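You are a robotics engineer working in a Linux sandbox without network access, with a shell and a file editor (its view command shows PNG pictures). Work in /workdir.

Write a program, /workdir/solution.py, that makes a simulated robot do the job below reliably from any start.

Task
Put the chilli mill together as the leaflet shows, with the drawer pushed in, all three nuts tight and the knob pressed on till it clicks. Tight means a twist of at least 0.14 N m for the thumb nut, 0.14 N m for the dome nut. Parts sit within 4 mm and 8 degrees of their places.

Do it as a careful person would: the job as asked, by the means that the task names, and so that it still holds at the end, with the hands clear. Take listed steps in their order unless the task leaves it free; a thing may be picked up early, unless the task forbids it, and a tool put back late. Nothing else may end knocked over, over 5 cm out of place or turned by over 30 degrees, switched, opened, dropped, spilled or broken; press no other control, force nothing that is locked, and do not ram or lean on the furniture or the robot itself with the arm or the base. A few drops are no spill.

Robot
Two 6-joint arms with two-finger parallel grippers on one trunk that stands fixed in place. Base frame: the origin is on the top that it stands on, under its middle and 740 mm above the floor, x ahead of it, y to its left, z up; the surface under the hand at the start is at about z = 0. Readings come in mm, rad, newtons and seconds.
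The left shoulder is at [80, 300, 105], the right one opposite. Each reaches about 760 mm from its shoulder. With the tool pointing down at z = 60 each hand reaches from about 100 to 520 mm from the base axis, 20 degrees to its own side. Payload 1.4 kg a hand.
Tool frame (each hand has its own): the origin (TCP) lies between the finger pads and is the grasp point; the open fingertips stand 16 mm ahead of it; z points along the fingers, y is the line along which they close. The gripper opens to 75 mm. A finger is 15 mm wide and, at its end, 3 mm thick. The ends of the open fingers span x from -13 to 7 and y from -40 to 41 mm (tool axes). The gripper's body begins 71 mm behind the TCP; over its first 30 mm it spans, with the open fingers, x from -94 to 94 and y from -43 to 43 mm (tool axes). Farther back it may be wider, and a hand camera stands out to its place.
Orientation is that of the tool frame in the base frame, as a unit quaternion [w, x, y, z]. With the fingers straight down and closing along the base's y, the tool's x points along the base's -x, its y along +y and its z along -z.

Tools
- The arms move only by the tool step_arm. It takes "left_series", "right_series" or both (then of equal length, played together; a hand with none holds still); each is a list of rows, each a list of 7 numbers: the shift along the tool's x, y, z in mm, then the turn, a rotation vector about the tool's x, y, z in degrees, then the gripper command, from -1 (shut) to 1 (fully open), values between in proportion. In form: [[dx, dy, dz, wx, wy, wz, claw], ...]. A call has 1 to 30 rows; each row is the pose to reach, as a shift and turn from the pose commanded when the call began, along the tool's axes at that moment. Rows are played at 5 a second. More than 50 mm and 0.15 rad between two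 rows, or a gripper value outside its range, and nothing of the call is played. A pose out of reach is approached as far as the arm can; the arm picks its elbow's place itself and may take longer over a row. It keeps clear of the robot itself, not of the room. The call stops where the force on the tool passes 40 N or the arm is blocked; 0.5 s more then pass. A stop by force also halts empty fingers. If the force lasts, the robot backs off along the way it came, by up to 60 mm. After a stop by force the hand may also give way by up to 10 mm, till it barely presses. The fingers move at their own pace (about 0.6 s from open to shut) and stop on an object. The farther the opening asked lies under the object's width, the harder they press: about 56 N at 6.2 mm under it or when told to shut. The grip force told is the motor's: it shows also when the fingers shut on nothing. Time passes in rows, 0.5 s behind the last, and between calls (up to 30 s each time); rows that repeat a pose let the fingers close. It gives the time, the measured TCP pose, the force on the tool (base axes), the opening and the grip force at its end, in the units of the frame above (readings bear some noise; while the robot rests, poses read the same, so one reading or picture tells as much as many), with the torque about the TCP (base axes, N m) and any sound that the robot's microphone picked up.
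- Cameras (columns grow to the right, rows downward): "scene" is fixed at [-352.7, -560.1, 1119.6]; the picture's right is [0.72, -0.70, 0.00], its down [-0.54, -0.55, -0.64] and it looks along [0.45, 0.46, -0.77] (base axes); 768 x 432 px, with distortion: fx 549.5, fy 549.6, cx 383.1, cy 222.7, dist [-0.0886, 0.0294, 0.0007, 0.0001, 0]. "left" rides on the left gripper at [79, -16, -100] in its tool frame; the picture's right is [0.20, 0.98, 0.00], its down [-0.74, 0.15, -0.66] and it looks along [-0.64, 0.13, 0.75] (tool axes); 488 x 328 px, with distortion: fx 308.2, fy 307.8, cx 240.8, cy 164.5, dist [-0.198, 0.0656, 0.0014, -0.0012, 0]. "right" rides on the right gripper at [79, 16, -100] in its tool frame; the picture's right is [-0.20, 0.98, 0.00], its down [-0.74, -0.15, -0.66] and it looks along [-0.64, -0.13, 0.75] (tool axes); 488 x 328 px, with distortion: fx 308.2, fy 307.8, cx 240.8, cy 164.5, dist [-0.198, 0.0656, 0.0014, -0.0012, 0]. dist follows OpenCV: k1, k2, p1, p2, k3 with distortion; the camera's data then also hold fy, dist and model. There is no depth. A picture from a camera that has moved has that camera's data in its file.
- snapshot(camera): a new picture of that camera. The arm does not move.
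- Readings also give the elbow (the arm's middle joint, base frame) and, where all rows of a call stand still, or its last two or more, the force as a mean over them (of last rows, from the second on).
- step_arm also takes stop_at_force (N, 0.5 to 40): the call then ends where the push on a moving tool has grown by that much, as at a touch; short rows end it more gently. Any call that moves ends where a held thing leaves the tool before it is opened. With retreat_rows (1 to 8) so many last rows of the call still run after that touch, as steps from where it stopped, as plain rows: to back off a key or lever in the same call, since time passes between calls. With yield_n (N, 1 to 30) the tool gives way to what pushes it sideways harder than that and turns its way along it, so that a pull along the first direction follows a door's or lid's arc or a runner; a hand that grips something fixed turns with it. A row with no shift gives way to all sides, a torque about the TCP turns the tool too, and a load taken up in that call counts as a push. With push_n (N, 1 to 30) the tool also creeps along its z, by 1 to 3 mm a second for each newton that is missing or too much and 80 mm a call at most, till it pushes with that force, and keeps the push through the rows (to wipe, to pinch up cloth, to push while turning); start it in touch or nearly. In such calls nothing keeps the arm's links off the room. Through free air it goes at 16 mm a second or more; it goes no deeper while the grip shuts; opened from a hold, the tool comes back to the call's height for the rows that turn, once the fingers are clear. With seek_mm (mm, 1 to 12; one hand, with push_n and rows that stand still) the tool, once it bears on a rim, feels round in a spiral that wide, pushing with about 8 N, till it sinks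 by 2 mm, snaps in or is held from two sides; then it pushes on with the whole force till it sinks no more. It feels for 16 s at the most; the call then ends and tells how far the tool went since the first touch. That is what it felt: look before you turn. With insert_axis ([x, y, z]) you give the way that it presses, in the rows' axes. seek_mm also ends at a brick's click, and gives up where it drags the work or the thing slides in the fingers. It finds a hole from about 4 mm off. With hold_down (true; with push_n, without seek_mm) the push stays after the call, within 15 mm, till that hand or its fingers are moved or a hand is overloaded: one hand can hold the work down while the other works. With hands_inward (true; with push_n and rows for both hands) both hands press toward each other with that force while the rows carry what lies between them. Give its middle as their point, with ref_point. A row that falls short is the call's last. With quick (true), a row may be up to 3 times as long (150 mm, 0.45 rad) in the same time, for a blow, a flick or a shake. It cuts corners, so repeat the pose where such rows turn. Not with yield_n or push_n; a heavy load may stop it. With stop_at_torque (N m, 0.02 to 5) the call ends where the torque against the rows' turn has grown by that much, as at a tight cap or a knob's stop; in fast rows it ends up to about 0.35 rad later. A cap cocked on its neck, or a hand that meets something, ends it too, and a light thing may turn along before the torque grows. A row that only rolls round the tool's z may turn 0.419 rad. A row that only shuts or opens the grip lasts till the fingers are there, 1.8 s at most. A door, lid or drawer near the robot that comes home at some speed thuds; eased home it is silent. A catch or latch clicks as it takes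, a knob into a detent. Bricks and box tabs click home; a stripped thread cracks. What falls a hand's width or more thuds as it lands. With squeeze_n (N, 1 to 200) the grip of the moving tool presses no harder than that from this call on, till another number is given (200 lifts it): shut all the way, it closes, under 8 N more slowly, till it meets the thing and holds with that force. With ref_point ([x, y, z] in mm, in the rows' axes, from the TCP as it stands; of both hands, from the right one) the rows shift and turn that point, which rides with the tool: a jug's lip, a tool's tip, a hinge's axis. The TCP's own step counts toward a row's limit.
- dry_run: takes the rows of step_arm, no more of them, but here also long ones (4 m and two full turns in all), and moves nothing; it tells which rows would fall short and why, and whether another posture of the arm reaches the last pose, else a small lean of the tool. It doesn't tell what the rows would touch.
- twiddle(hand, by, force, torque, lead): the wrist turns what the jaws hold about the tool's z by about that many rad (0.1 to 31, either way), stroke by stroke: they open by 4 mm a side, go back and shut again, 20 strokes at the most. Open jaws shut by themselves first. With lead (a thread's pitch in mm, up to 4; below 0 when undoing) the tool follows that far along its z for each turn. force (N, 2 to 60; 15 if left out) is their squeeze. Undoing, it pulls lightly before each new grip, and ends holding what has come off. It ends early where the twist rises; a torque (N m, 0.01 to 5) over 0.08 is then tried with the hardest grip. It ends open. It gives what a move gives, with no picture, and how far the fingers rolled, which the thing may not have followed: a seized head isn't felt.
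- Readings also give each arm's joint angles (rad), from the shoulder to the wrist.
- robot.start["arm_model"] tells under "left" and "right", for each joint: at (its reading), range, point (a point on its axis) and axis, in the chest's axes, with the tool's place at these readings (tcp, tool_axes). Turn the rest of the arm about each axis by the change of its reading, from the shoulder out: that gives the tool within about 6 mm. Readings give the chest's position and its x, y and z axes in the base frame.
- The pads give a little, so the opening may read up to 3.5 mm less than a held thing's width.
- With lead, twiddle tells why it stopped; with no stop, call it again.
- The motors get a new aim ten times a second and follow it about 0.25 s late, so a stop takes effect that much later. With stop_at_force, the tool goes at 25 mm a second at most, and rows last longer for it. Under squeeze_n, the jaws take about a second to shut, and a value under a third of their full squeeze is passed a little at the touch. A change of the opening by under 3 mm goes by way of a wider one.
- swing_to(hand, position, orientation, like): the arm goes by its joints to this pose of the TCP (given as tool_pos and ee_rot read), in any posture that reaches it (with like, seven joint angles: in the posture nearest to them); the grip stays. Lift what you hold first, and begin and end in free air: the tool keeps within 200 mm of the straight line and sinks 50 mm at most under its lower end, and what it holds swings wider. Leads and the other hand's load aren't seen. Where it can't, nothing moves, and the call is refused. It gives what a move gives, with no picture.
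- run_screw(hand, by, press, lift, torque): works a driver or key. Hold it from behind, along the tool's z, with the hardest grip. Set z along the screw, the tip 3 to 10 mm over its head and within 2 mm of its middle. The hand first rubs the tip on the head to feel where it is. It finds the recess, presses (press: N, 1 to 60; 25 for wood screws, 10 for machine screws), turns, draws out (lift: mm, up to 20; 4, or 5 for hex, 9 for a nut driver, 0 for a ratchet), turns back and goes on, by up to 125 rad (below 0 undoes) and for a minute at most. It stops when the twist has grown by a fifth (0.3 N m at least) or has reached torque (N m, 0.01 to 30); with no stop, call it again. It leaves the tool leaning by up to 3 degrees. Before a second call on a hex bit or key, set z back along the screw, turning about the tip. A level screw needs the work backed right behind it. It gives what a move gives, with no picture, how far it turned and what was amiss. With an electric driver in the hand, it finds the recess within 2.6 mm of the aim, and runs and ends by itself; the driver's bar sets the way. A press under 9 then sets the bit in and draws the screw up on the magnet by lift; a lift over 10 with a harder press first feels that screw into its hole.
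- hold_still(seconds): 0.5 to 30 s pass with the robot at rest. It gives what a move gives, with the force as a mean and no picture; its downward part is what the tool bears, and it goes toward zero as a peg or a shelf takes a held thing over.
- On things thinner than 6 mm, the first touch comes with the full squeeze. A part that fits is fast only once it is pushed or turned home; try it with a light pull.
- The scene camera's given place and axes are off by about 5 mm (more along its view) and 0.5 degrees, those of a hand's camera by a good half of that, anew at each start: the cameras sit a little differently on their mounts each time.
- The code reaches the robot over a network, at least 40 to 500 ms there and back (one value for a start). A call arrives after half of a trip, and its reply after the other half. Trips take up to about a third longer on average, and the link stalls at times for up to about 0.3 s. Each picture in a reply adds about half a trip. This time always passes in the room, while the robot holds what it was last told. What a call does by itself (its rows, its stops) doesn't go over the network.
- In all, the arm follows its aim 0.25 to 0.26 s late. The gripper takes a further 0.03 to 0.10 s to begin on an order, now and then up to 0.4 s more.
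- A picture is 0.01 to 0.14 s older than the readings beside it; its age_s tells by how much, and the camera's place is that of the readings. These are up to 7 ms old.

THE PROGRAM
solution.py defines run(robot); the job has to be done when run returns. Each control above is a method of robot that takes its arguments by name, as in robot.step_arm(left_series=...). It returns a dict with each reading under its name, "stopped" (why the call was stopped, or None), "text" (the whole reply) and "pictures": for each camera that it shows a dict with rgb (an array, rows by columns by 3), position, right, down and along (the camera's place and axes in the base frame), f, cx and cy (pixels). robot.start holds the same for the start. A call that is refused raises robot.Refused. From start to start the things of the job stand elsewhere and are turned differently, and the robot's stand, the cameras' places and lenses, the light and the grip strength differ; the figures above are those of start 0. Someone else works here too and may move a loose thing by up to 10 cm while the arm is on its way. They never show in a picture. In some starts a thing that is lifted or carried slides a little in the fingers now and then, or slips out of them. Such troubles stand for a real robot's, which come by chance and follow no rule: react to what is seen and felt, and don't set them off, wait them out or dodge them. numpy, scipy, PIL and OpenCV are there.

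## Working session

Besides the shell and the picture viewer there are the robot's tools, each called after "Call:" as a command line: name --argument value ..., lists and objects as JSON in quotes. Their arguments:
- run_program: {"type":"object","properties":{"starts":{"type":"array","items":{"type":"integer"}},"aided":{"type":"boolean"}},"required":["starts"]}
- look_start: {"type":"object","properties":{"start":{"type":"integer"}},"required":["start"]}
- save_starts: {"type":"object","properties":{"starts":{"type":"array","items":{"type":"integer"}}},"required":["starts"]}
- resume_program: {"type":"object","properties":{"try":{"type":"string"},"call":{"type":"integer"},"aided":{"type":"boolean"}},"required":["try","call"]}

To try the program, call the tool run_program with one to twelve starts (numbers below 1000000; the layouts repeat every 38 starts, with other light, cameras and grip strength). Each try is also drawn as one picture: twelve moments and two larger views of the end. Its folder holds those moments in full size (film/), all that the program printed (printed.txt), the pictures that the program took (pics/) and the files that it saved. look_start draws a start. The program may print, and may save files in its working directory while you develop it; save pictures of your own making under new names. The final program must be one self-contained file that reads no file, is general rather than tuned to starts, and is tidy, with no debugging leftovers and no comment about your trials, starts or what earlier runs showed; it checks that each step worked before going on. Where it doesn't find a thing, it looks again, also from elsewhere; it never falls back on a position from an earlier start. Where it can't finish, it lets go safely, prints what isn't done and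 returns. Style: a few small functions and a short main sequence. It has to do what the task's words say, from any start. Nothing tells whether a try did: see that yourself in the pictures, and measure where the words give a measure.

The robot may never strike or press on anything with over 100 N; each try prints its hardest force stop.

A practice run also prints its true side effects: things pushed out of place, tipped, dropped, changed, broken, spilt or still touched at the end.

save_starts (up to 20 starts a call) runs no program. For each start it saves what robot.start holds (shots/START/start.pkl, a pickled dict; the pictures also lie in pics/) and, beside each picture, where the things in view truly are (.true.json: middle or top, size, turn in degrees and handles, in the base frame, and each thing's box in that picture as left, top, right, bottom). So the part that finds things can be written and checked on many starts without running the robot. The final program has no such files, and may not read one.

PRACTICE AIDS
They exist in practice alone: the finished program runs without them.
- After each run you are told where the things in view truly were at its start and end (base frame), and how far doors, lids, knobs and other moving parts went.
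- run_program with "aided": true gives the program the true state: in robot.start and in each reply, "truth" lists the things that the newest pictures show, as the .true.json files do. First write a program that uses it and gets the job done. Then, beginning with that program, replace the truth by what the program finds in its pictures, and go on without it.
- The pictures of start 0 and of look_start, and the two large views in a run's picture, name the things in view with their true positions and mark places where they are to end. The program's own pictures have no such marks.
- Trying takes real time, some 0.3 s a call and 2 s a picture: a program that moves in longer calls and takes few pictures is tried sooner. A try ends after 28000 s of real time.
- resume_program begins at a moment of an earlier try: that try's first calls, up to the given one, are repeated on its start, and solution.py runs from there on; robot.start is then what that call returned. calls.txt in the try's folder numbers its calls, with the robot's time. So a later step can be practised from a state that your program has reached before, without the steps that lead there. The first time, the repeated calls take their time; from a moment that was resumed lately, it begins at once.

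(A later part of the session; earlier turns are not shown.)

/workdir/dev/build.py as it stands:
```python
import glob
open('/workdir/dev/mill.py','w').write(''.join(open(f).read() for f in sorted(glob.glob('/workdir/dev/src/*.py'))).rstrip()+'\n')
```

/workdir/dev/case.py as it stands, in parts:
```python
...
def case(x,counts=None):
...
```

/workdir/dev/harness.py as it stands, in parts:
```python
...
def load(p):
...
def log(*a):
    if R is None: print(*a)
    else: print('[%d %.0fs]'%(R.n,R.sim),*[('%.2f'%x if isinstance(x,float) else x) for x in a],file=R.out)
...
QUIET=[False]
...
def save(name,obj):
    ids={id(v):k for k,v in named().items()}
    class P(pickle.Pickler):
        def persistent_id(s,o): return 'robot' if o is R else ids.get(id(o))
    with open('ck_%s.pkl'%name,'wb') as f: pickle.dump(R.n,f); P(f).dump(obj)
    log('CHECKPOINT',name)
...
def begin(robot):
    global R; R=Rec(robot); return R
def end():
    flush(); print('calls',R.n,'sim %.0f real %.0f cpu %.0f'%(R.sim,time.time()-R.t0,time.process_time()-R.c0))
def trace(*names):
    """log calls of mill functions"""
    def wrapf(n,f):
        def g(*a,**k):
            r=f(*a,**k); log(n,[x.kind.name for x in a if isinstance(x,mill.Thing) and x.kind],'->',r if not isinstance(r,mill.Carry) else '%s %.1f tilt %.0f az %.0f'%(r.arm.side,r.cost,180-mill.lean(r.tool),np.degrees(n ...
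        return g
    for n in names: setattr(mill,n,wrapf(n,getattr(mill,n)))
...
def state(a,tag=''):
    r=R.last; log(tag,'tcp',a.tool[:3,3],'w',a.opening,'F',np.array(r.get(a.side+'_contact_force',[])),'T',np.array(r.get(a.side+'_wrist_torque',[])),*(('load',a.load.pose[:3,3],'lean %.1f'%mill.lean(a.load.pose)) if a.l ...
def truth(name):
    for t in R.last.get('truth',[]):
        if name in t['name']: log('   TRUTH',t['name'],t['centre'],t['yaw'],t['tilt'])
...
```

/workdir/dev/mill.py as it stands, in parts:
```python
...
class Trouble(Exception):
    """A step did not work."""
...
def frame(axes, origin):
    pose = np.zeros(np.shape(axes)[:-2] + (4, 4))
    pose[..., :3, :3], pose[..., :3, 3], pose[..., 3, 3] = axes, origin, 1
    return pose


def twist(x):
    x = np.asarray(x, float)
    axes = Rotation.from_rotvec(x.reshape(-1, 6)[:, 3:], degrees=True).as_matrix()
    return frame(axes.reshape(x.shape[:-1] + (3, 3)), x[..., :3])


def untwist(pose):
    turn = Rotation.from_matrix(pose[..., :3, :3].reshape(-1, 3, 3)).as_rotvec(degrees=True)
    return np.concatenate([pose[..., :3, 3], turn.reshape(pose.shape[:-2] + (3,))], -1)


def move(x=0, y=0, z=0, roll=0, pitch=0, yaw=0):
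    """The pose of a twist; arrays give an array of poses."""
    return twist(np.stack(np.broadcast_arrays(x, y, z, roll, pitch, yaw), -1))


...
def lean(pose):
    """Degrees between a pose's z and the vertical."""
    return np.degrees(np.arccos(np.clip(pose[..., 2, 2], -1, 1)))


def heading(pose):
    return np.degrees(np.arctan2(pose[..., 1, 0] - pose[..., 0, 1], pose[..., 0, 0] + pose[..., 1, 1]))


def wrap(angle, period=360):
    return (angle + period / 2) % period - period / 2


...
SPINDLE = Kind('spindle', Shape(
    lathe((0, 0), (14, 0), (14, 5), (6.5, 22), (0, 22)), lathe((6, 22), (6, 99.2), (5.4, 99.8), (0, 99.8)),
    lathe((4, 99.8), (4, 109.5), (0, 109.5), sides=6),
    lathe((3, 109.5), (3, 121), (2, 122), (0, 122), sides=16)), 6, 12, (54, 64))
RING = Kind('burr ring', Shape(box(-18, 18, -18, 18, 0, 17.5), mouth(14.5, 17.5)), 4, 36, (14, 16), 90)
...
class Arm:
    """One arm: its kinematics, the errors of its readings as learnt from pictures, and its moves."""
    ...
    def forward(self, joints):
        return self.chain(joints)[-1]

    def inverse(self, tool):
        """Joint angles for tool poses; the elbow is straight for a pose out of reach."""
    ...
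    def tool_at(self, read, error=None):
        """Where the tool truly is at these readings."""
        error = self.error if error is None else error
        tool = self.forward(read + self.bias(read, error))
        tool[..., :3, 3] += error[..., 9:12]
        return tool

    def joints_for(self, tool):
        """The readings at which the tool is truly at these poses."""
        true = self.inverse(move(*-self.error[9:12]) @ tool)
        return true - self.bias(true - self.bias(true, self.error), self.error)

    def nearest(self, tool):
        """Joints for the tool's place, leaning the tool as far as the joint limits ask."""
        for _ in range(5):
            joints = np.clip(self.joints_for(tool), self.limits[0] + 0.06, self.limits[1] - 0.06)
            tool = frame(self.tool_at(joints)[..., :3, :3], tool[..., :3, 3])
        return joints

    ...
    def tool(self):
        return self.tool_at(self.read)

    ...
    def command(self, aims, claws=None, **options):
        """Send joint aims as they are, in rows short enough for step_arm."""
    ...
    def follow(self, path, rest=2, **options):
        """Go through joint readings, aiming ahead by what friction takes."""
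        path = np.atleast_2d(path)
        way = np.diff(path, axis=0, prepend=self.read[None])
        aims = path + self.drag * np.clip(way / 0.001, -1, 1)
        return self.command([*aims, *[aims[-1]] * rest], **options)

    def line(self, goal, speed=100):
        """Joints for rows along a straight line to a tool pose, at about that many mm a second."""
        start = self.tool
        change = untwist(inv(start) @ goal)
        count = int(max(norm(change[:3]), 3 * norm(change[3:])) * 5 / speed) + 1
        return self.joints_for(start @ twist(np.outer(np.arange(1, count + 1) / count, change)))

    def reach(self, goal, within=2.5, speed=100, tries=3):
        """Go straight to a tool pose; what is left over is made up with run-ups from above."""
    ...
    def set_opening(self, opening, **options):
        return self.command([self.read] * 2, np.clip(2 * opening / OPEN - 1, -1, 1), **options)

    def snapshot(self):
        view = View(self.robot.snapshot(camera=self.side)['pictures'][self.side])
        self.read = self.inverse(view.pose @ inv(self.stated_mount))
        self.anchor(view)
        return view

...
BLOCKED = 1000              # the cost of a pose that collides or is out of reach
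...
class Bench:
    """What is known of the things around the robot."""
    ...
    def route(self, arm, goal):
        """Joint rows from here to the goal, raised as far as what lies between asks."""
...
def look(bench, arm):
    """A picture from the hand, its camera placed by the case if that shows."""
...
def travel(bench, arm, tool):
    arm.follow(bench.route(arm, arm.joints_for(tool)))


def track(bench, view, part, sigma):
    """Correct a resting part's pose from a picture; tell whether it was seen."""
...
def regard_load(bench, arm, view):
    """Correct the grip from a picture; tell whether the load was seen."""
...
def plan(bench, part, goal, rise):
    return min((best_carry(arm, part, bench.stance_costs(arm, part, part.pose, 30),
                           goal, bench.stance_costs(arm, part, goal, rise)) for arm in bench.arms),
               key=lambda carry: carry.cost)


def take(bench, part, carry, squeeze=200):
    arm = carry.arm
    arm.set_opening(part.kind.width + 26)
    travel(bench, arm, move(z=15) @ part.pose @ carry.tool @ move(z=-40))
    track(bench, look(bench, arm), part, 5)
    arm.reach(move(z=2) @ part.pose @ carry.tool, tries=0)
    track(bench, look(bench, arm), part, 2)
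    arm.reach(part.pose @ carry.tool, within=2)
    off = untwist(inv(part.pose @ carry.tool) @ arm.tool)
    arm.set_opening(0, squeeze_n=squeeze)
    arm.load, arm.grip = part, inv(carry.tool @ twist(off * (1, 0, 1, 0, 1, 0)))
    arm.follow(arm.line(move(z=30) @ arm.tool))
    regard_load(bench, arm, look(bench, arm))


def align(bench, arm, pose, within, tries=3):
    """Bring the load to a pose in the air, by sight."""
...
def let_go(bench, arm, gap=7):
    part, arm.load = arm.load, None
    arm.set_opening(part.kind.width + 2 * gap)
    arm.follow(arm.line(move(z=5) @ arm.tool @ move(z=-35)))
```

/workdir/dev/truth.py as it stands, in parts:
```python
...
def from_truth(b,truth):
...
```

View /tmp/a.png

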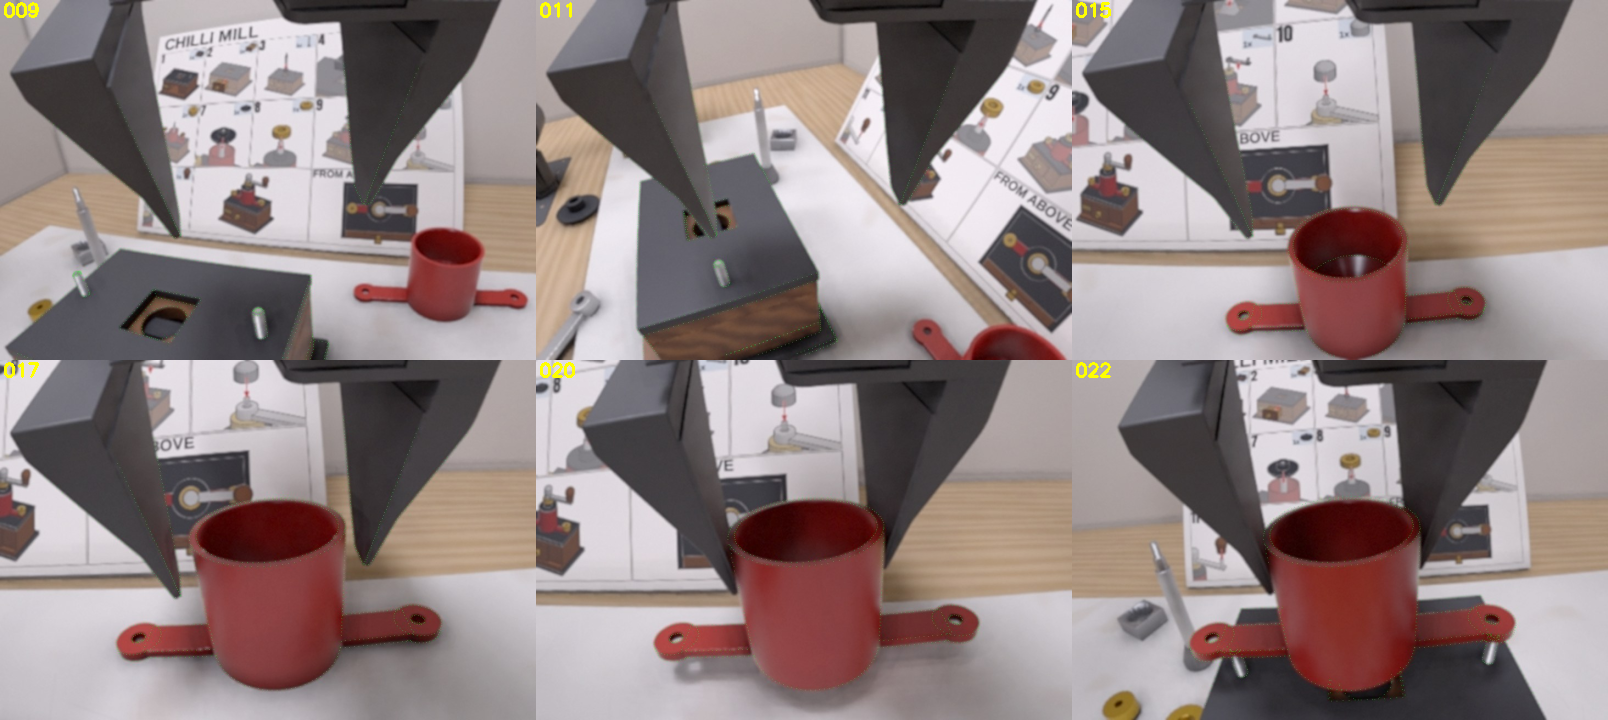

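```bash
cd /workdir; cat /tmp/t3.py; cat > /tmp/lag.py <<'E'
import os; os.environ['OPENBLAS_NUM_THREADS']='1'
import sys,glob,pickle; sys.path.insert(0,'/workdir/dev')
import harness as H; from mill import *
class Rb: pass
def samples(run):
    L=H.load(run); r=Rb(); r.start=L[0][2]; arms={s:Arm(r,s) for s in('left','right')}; out=[]
    def rd(a,rep): return a.inverse(frame(Rotation.from_quat(np.roll(rep[a.side+'_ee_rot'],-1)).as_matrix(),rep[a.side+'_tool_pos']))
    for n,k,rep,_ in L[1:]:
        if n=='snapshot': continue
        if n=='swing_to':
            a=arms[k['hand']]; a.aim=a.inverse(frame(Rotation.from_quat(np.roll(k['orientation'],-1)).as_matrix(),k['position'])); a.read=rd(a,rep); continue
        for s,a in arms.items():
            if s+'_series' in k and a.aim is not None:
                rows=np.array(k[s+'_series']); aims=a.inverse(a.forward(a.aim)@twist(rows[:,:6])); q0=a.read; q=rd(a,rep)
                out.append(dict(side=s,aims=np.r_[a.aim[None],aims],q0=q0,q=q,w=rep[s+'_width'],claw=rows[-1,6],F=rep[s+'_contact_force'],T=rep[s+'_wrist_torque'],stopped=rep['stopped'],lengths=a.lengths))
                a.aim=aims[-1] if not rep['stopped'] and 'push_n' not in k else None; a.read=q
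    return out
if __name__=='__main__':
    D={r:samples(r) for r in sorted(glob.glob('/workdir/runs/01[01]_*'))}
    pickle.dump(D,open('/tmp/lag.pkl','wb')); print({k[-10:]:len(v) for k,v in D.items()})
E
python /tmp/lag.py
```

```text
import sys,glob; sys.path.insert(0,'/workdir/dev')
import harness as H
from mill import *
L=H.load(glob.glob('/workdir/runs/%s*'%sys.argv[1])[0]); lo,hi=map(int,sys.argv[2:4]); s=sys.argv[4]
class R: start=L[0][2]
a=Arm(R,s); q0=a.read
for i,(n,k,r,dt) in enumerate(L[1:hi],1):
    if n=='swing_to' and k['hand']==s: C=frame(Rotation.from_quat(np.roll(k['orientation'],-1)).as_matrix(),k['position'])
    elif s+'_series' in k: C=C@twist(k[s+'_series'][-1][:6])
    elif n=='snapshot' and k['camera']==s and i>lo:
        Pc=View(r['pictures'][s]).pose@inv(a.stated_mount); print(i,'   pic-read',(Pc-P)[:3,3],(a.inverse(Pc)-q)*1000,round(dt,1)); continue
    else: continue
    P=frame(Rotation.from_quat(np.roll(r[s+'_ee_rot'],-1)).as_matrix(),r[s+'_tool_pos']); q=a.inverse(P)
    if i>=lo: print(i,'aim-q',((a.inverse(C)-q)*1000).round(0),'moved',((q-q0)*1000).round(0),P[:3,3],round(dt,1))
    q0=q
print(q)
{'010_start2': 46, '010_start3': 24, '10_start41': 25, '11_start11': 68, '11_start19': 55, '011_start2': 63, '11_start20': 60, '11_start29': 48, '011_start3': 51, '11_start32': 52, '011_start4': 48, '011_start6': 59, '011_start7': 58, '011_start8': 50, '011_start9': 112}
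```

```bash
cd /workdir; cat > /tmp/lag2.py <<'E'
import pickle,numpy as np
np.set_printoptions(precision=1,suppress=True,linewidth=170)
D=pickle.load(open('/tmp/lag.pkl','rb'))
import cv2
rows=[]
for ri,(r,S) in enumerate(D.items()):
    for s in S:
        if s['stopped'] or len(s['aims'])<4: continue
        A=s['aims']; rest=abs(A[-1]-A[-3]).max()<1e-4
        if not rest: continue
        for j in range(6):
            # last monotonic stretch of the aim
            d=np.diff(A[:,j]); nz=np.flatnonzero(abs(d)>1e-4)
            if not len(nz): continue
            sg=np.sign(d[nz[-1]]); k=nz[-1]
            while k>0 and d[k-1]*sg>=-1e-4: k-=1
            run=abs(A[-1,j]-A[k,j])
            if run<0.085 or (k==0 and (s['q'][j]-s['q0'][j])*sg<0.01): continue
            q=s['q']; reach=s['lengths']*np.cos(np.cumsum(q[1:4]))*(1,1,2); g=np.cumsum(reach[::-1])[::-1]/300
            rows.append((ri,s['side']=='left',j,sg,(A[-1,j]-q[j])*1000,g[j-1] if 1<=j<=3 else np.sin(q[4]),s['claw']<-.9,abs(d[nz[-1]])*1000))
R=np.array(rows,float); im=np.full((900,1500,3),255,np.uint8)
for j in range(6):
    x0,y0=(j%3)*500,(j//3)*450
    for v in range(-40,41,10): cv2.line(im,(x0,int(y0+225-v*5)),(x0+490,int(y0+225-v*5)),(200,200,200) if v else (0,0,0))
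    m=R[:,2]==j
    for r in R[m]: cv2.circle(im,(int(x0+(r[0]*2+r[1])*16+10+np.random.rand()*4),int(y0+225-r[4]*5)),2,(0,0,255) if r[6] else (255,0,0),-1)
    for sg in (1,-1):
        k=m&(R[:,3]==sg)&(R[:,6]==0); X=np.c_[np.ones(k.sum()),R[k,5]]; c=np.linalg.lstsq(X,R[k,4],rcond=None)[0]
        print(j,sg,k.sum(),'median %.1f sd %.1f'%(np.median(R[k,4]),R[k,4].std()),'fit',c,'g mean %.2f sd %.2f'%(R[k,5].mean(),R[k,5].std()),'res %.1f'%(R[k,4]-X@c).std())
cv2.imwrite('/tmp/a.png',im)
E
python /tmp/lag2.py
```

```text
0 1 36 median 5.1 sd 10.6 fit [ 2.5 22.6] g mean 0.14 sd 0.18 res 9.7
0 -1 42 median -6.3 sd 73.6 fit [-21.8  55.9] g mean -0.08 sd 0.17 res 73.0
1 1 49 median 20.6 sd 20.0 fit [-39.3  53.6] g mean 1.18 sd 0.25 res 14.8
1 -1 34 median -21.4 sd 19.7 fit [-70.7  48.5] g mean 0.99 sd 0.18 res 17.6
2 1 56 median 15.6 sd 109.5 fit [-146.5  200.3] g mean 0.98 sd 0.08 res 108.3
2 -1 48 median -23.7 sd 41.1 fit [-138.2  120.5] g mean 0.90 sd 0.04 res 40.8
3 1 47 median 20.8 sd 22.6 fit [  7.3 183.8] g mean 0.10 sd 0.06 res 20.1
3 -1 60 median -22.4 sd 36.9 fit [-25.1 -35. ] g mean 0.15 sd 0.08 res 36.8
4 1 36 median 17.1 sd 6.1 fit [14.1 23.4] g mean 0.19 sd 0.12 res 5.4
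4 -1 36 median -18.7 sd 12.2 fit [-22.6 -14.9] g mean -0.15 sd 0.07 res 12.1
5 1 40 median 14.1 sd 13.9 fit [11.4 26.6] g mean 0.18 sd 0.17 res 13.1
5 -1 36 median -15.4 sd 7.1 fit [-16.4   3.3] g mean -0.15 sd 0.07 res 7.1
```

View /tmp/a.png

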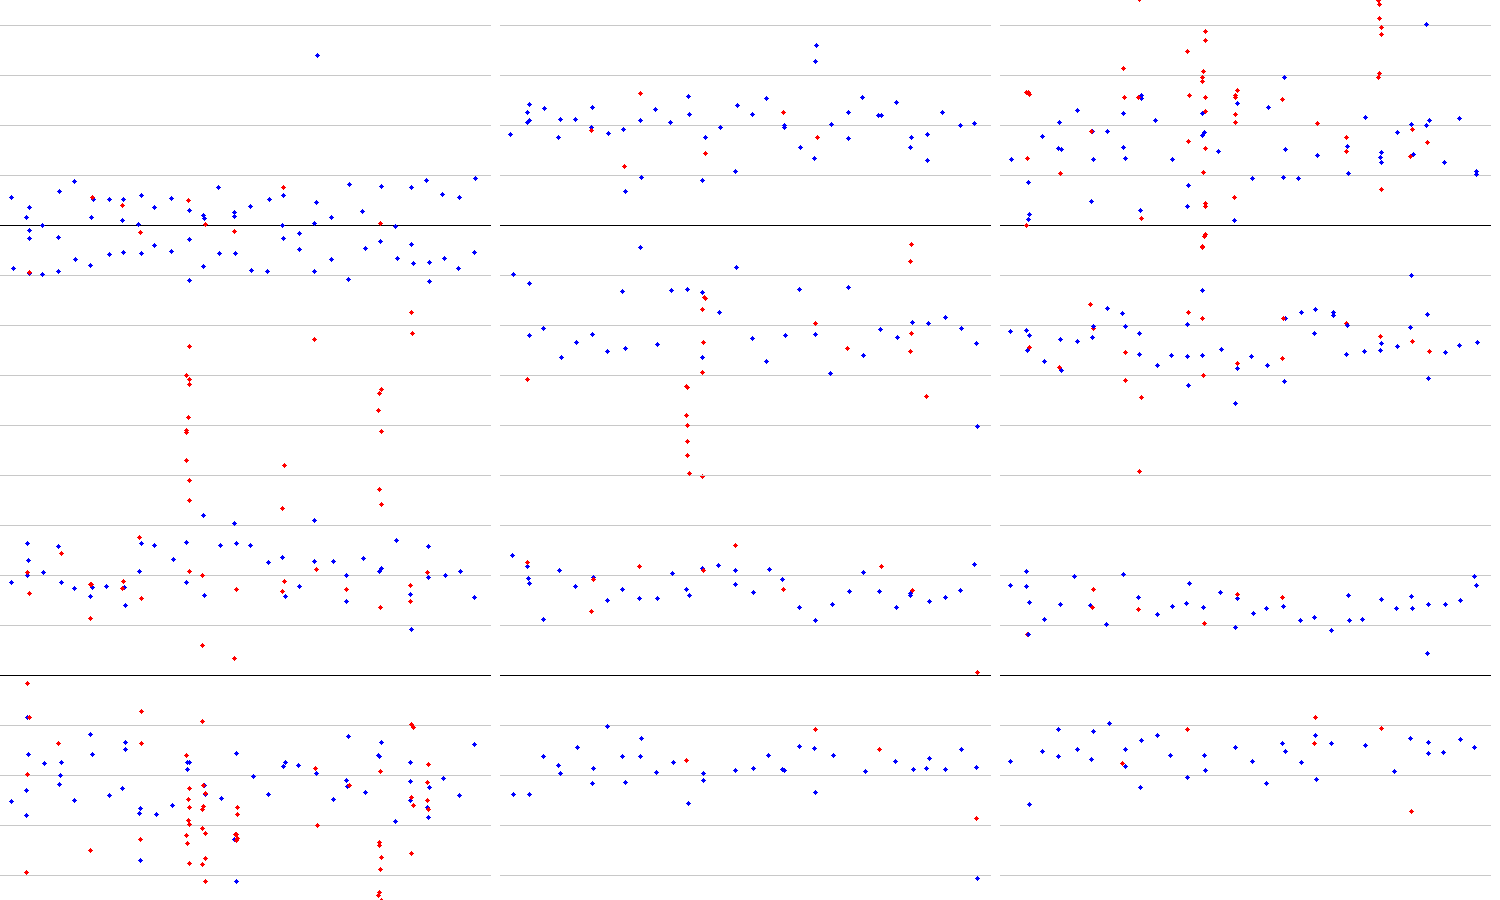

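```bash
cd /workdir; python - <<'E'
import re
p='dev/src/40_arm.py'; s=open(p).read()
s=s.replace("aims = path + self.drag * np.clip(way / 0.001, -1, 1)\n        return self.command([*aims, *[aims[-1]] * rest], **options)",
"aims = path + self.drag * np.clip(way / 0.001, -1, 1)\n        lead = (np.r_[path[1:], path[-1:]] - path) * (0, 0, 0, 0.45, 0.45, 0.45)\n        return self.command([*aims + lead, *[aims[-1]] * rest], **options)")
open(p,'w').write(s)
E
cat > dev/exp.py <<'E'
import harness as H; from harness import log,state
H.trace('plan','align')
from truth import *
def calib(b):
    C=b.case.pose
    for a,sg in zip(b.arms,(1,-1)):
        for p,az,t in (((0,90,170),-30,25),((40,110,170),-80,15)):
            a.follow(b.route(a,a.nearest(C@move(p[0],sg*p[1],p[2],yaw=az*sg)@move(pitch=180-t)))); look(b,a)
        park(b,a)
def park(b,a): a.follow(b.route(a,a.nearest(move(300,a.base[1]*1.1,260)@move(pitch=150))),0)
def refresh(b,part):
    class B: clutter=[]
    t=B(); r=H.R.snapshot(camera='scene'); from_truth(t,r['truth'])
    c=[p for p in t.loose if p.kind is part.kind]
    if c:
        p=min(c,key=lambda p:norm(p.middle-part.middle)); d=norm(p.middle-part.middle)
        if d>6: log('MOVED',d); part.pose=p.pose; return True
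def get(b,kind,goal,rise,k=0,squeeze=200):
    part=[p for p in b.loose if p.kind is kind][k]
    for _ in range(3):
        c=plan(b,part,goal,rise)
        if c.cost>=BLOCKED: raise Trouble('no plan')
        a=c.arm; a.set_opening(part.kind.width+26); travel(b,a,move(z=15)@part.pose@c.tool@move(z=-40))
        if not track(b,look(b,a),part,5) or _==0:
            if refresh(b,part): continue
        take(b,part,c,squeeze); state(a,'taken')
        if abs(a.opening-kind.width)<5: return part,c,a
        a.load=None; a.set_opening(kind.width+26); park(b,a); refresh(b,part)
    raise Trouble('not taken')
def hover(b,a,pose,within=1.2):
    travel(b,a,move(z=15)@pose@inv(a.grip)); regard_load(b,a,look(b,a)); a.trim*=0; align(b,a,pose,within,2); state(a,'hover')
def done(b,a,part,name):
    let_go(b,a); track(b,look(b,a),part,2); H.truth(name); b.loose.remove(part); b.fitted.append(part); H.save(name,b)
E
python - <<'E'
p='/workdir/dev/src/70_skills.py'; s=open(p).read()
s=s.replace("""    arm.set_opening(part.kind.width + 26)
    travel(bench, arm, move(z=15) @ part.pose @ carry.tool @ move(z=-40))
    track(bench, look(bench, arm), part, 5)
""","")
open(p,'w').write(s)
E
cd dev; python build.py; cd ..
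cat > solution.py <<'E'
import os; os.environ['OPENBLAS_NUM_THREADS']='1'
import sys; sys.path.insert(0,'/workdir/dev')
from exp import *
import mill; mill.Arm.command=H._cmd
JOBS={2:'s',6:'s',7:'s',19:'s',8:'r',11:'r',20:'r',29:'r',3:'a',4:'a'}
def run(robot):
    b=Bench(H.begin(robot)); from_truth(b,robot.start['truth'])
    try:
        if JOBS[H.START]=='a': air(b)
        else: calib(b); trials(b,b.case.pose,JOBS[H.START])
    finally: H.end()
def air(b):
    import pickle; rng=np.random.default_rng(H.START); out=[]
    for a in b.arms:
        q=a.nearest(move(300,a.base[1]*.7,200,yaw=-10*np.sign(a.base[1]))@move(pitch=155)); a.follow(b.route(a,q))
        for t in range(36):
            for mode in ('pulse','step','dither'):
                q0=a.read; sg=np.sign(q-q0+rng.normal(0,.01,6)); amp=rng.uniform(.8,2.4,6)
                if mode=='pulse': a.command([q0,q0+sg*amp*a.drag,q0]); tgt=q0
                elif mode=='step': amp=rng.uniform(.8,1.8,6); a.command([q0+sg*amp*a.drag]*2); tgt=q0
                elif t%2==0:
                    amp=np.array([[1.8,1.0,1],[1.5,1.1,1],[2,.8,2]][t//2%3]); env=np.linspace(amp[0],amp[1],10)*(-1)**(np.arange(10)//amp[2]); a.command([*(q+np.outer(env,a.drag)),q]); tgt=q
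                else: continue
                out.append((a.side,mode,sg,amp,q0,tgt,a.read))
        pickle.dump(out,open('air.pkl','wb'))
def trials(b,C,what):
    kind,seat,entry,r={'s':(SPINDLE,(0,0,66),72.3,14),'r':(RING,(0,0,72.3),79.5,25)}[what]
    part,c,a=get(b,kind,C@move(*seat),30); E=c.goal@move(z=entry-seat[2]); rng=np.random.default_rng(H.START)
    top=79.5-entry
    travel(b,a,move(z=top+15)@E@inv(a.grip)); regard_load(b,a,look(b,a)); H.QUIET[0]=True; f=open('res.txt','w',buffering=1)
    def off(): return np.r_[(part.pose-E)[:3,3],wrap(heading(part.pose)-heading(E)),lean(part.pose)]
    def see(): ok=regard_load(b,a,look(b,a)); return off() if ok else off()*np.nan
    x=(inv(E)@E@inv(a.grip))[:2,0]; ph0=np.arctan2(-x[1],-x[0])
    if what=='r': ph0+=np.pi/4
    def P(s,z,th,ph,side=0):
        u=np.cos(ph),np.sin(ph); return a.joints_for(E@move(s*u[0]-side*u[1],s*u[1]+side*u[0],z,-th*u[1],th*u[0])@inv(a.grip))
    for t in range(16):
        var=t%4; th=(10,8)[what=='r']; k=np.arange(30)
        start=P(-3,top+r*np.sin(np.radians(th))+4,th,ph0) if var==0 else P(0,top+4,0,0)
        a.follow(a.line(move(z=top+10)@E@inv(a.grip),60),0)
        a.reach(a.tool_at(start),2,tries=1); o0=see(); n=int((o0[2]+3)/3)+1; zs=np.linspace(o0[2],-3,n+1)[1:]
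        if var==0:
            path=[*P(-3+0*zs,zs,th,ph0),*P(np.linspace(-3,6,6),-3,th,ph0),*P(6,-4,np.linspace(th,-1,10),ph0,2*np.sin(k[:10]*np.pi/2)),*P(np.linspace(5,0,8),np.linspace(-4,-8,8),0,ph0+k[:8]*np.pi/3)]
        elif var==1:
            path=[*P(0*zs,zs,0,0),*P(1+5*k[:24]/23,-3.5,0,k[:24]*np.pi/3),*P(np.linspace(5,0,6),np.linspace(-4,-8,6),0,k[:6]*np.pi/3)]
        else:
            th,s=((6,2),(9,4))[var-2]; env=np.interp(k,(0,3,16,27),(.3,1,1,0))
            path=[*P(0*zs,zs,0,0),*P(s*np.interp(k,(0,3,24,29),(0,1,1,0)),np.interp(k,(0,22,29),(-3.5,-4,-8)),th*env,ph0+k*np.pi/5)]
        a.follow(path); r1=off(); o1=see()
        print(var,'IN ' if o1[2]<-3 else 'out','hover',o0,'end',o1,'read %.1f'%r1[2],'w',a.opening,'grip',untwist(c.tool@a.grip),file=f); H.truth(kind.name.split()[-1])
        if a.opening<kind.width-5: break
E
```

```text
(no output)
```

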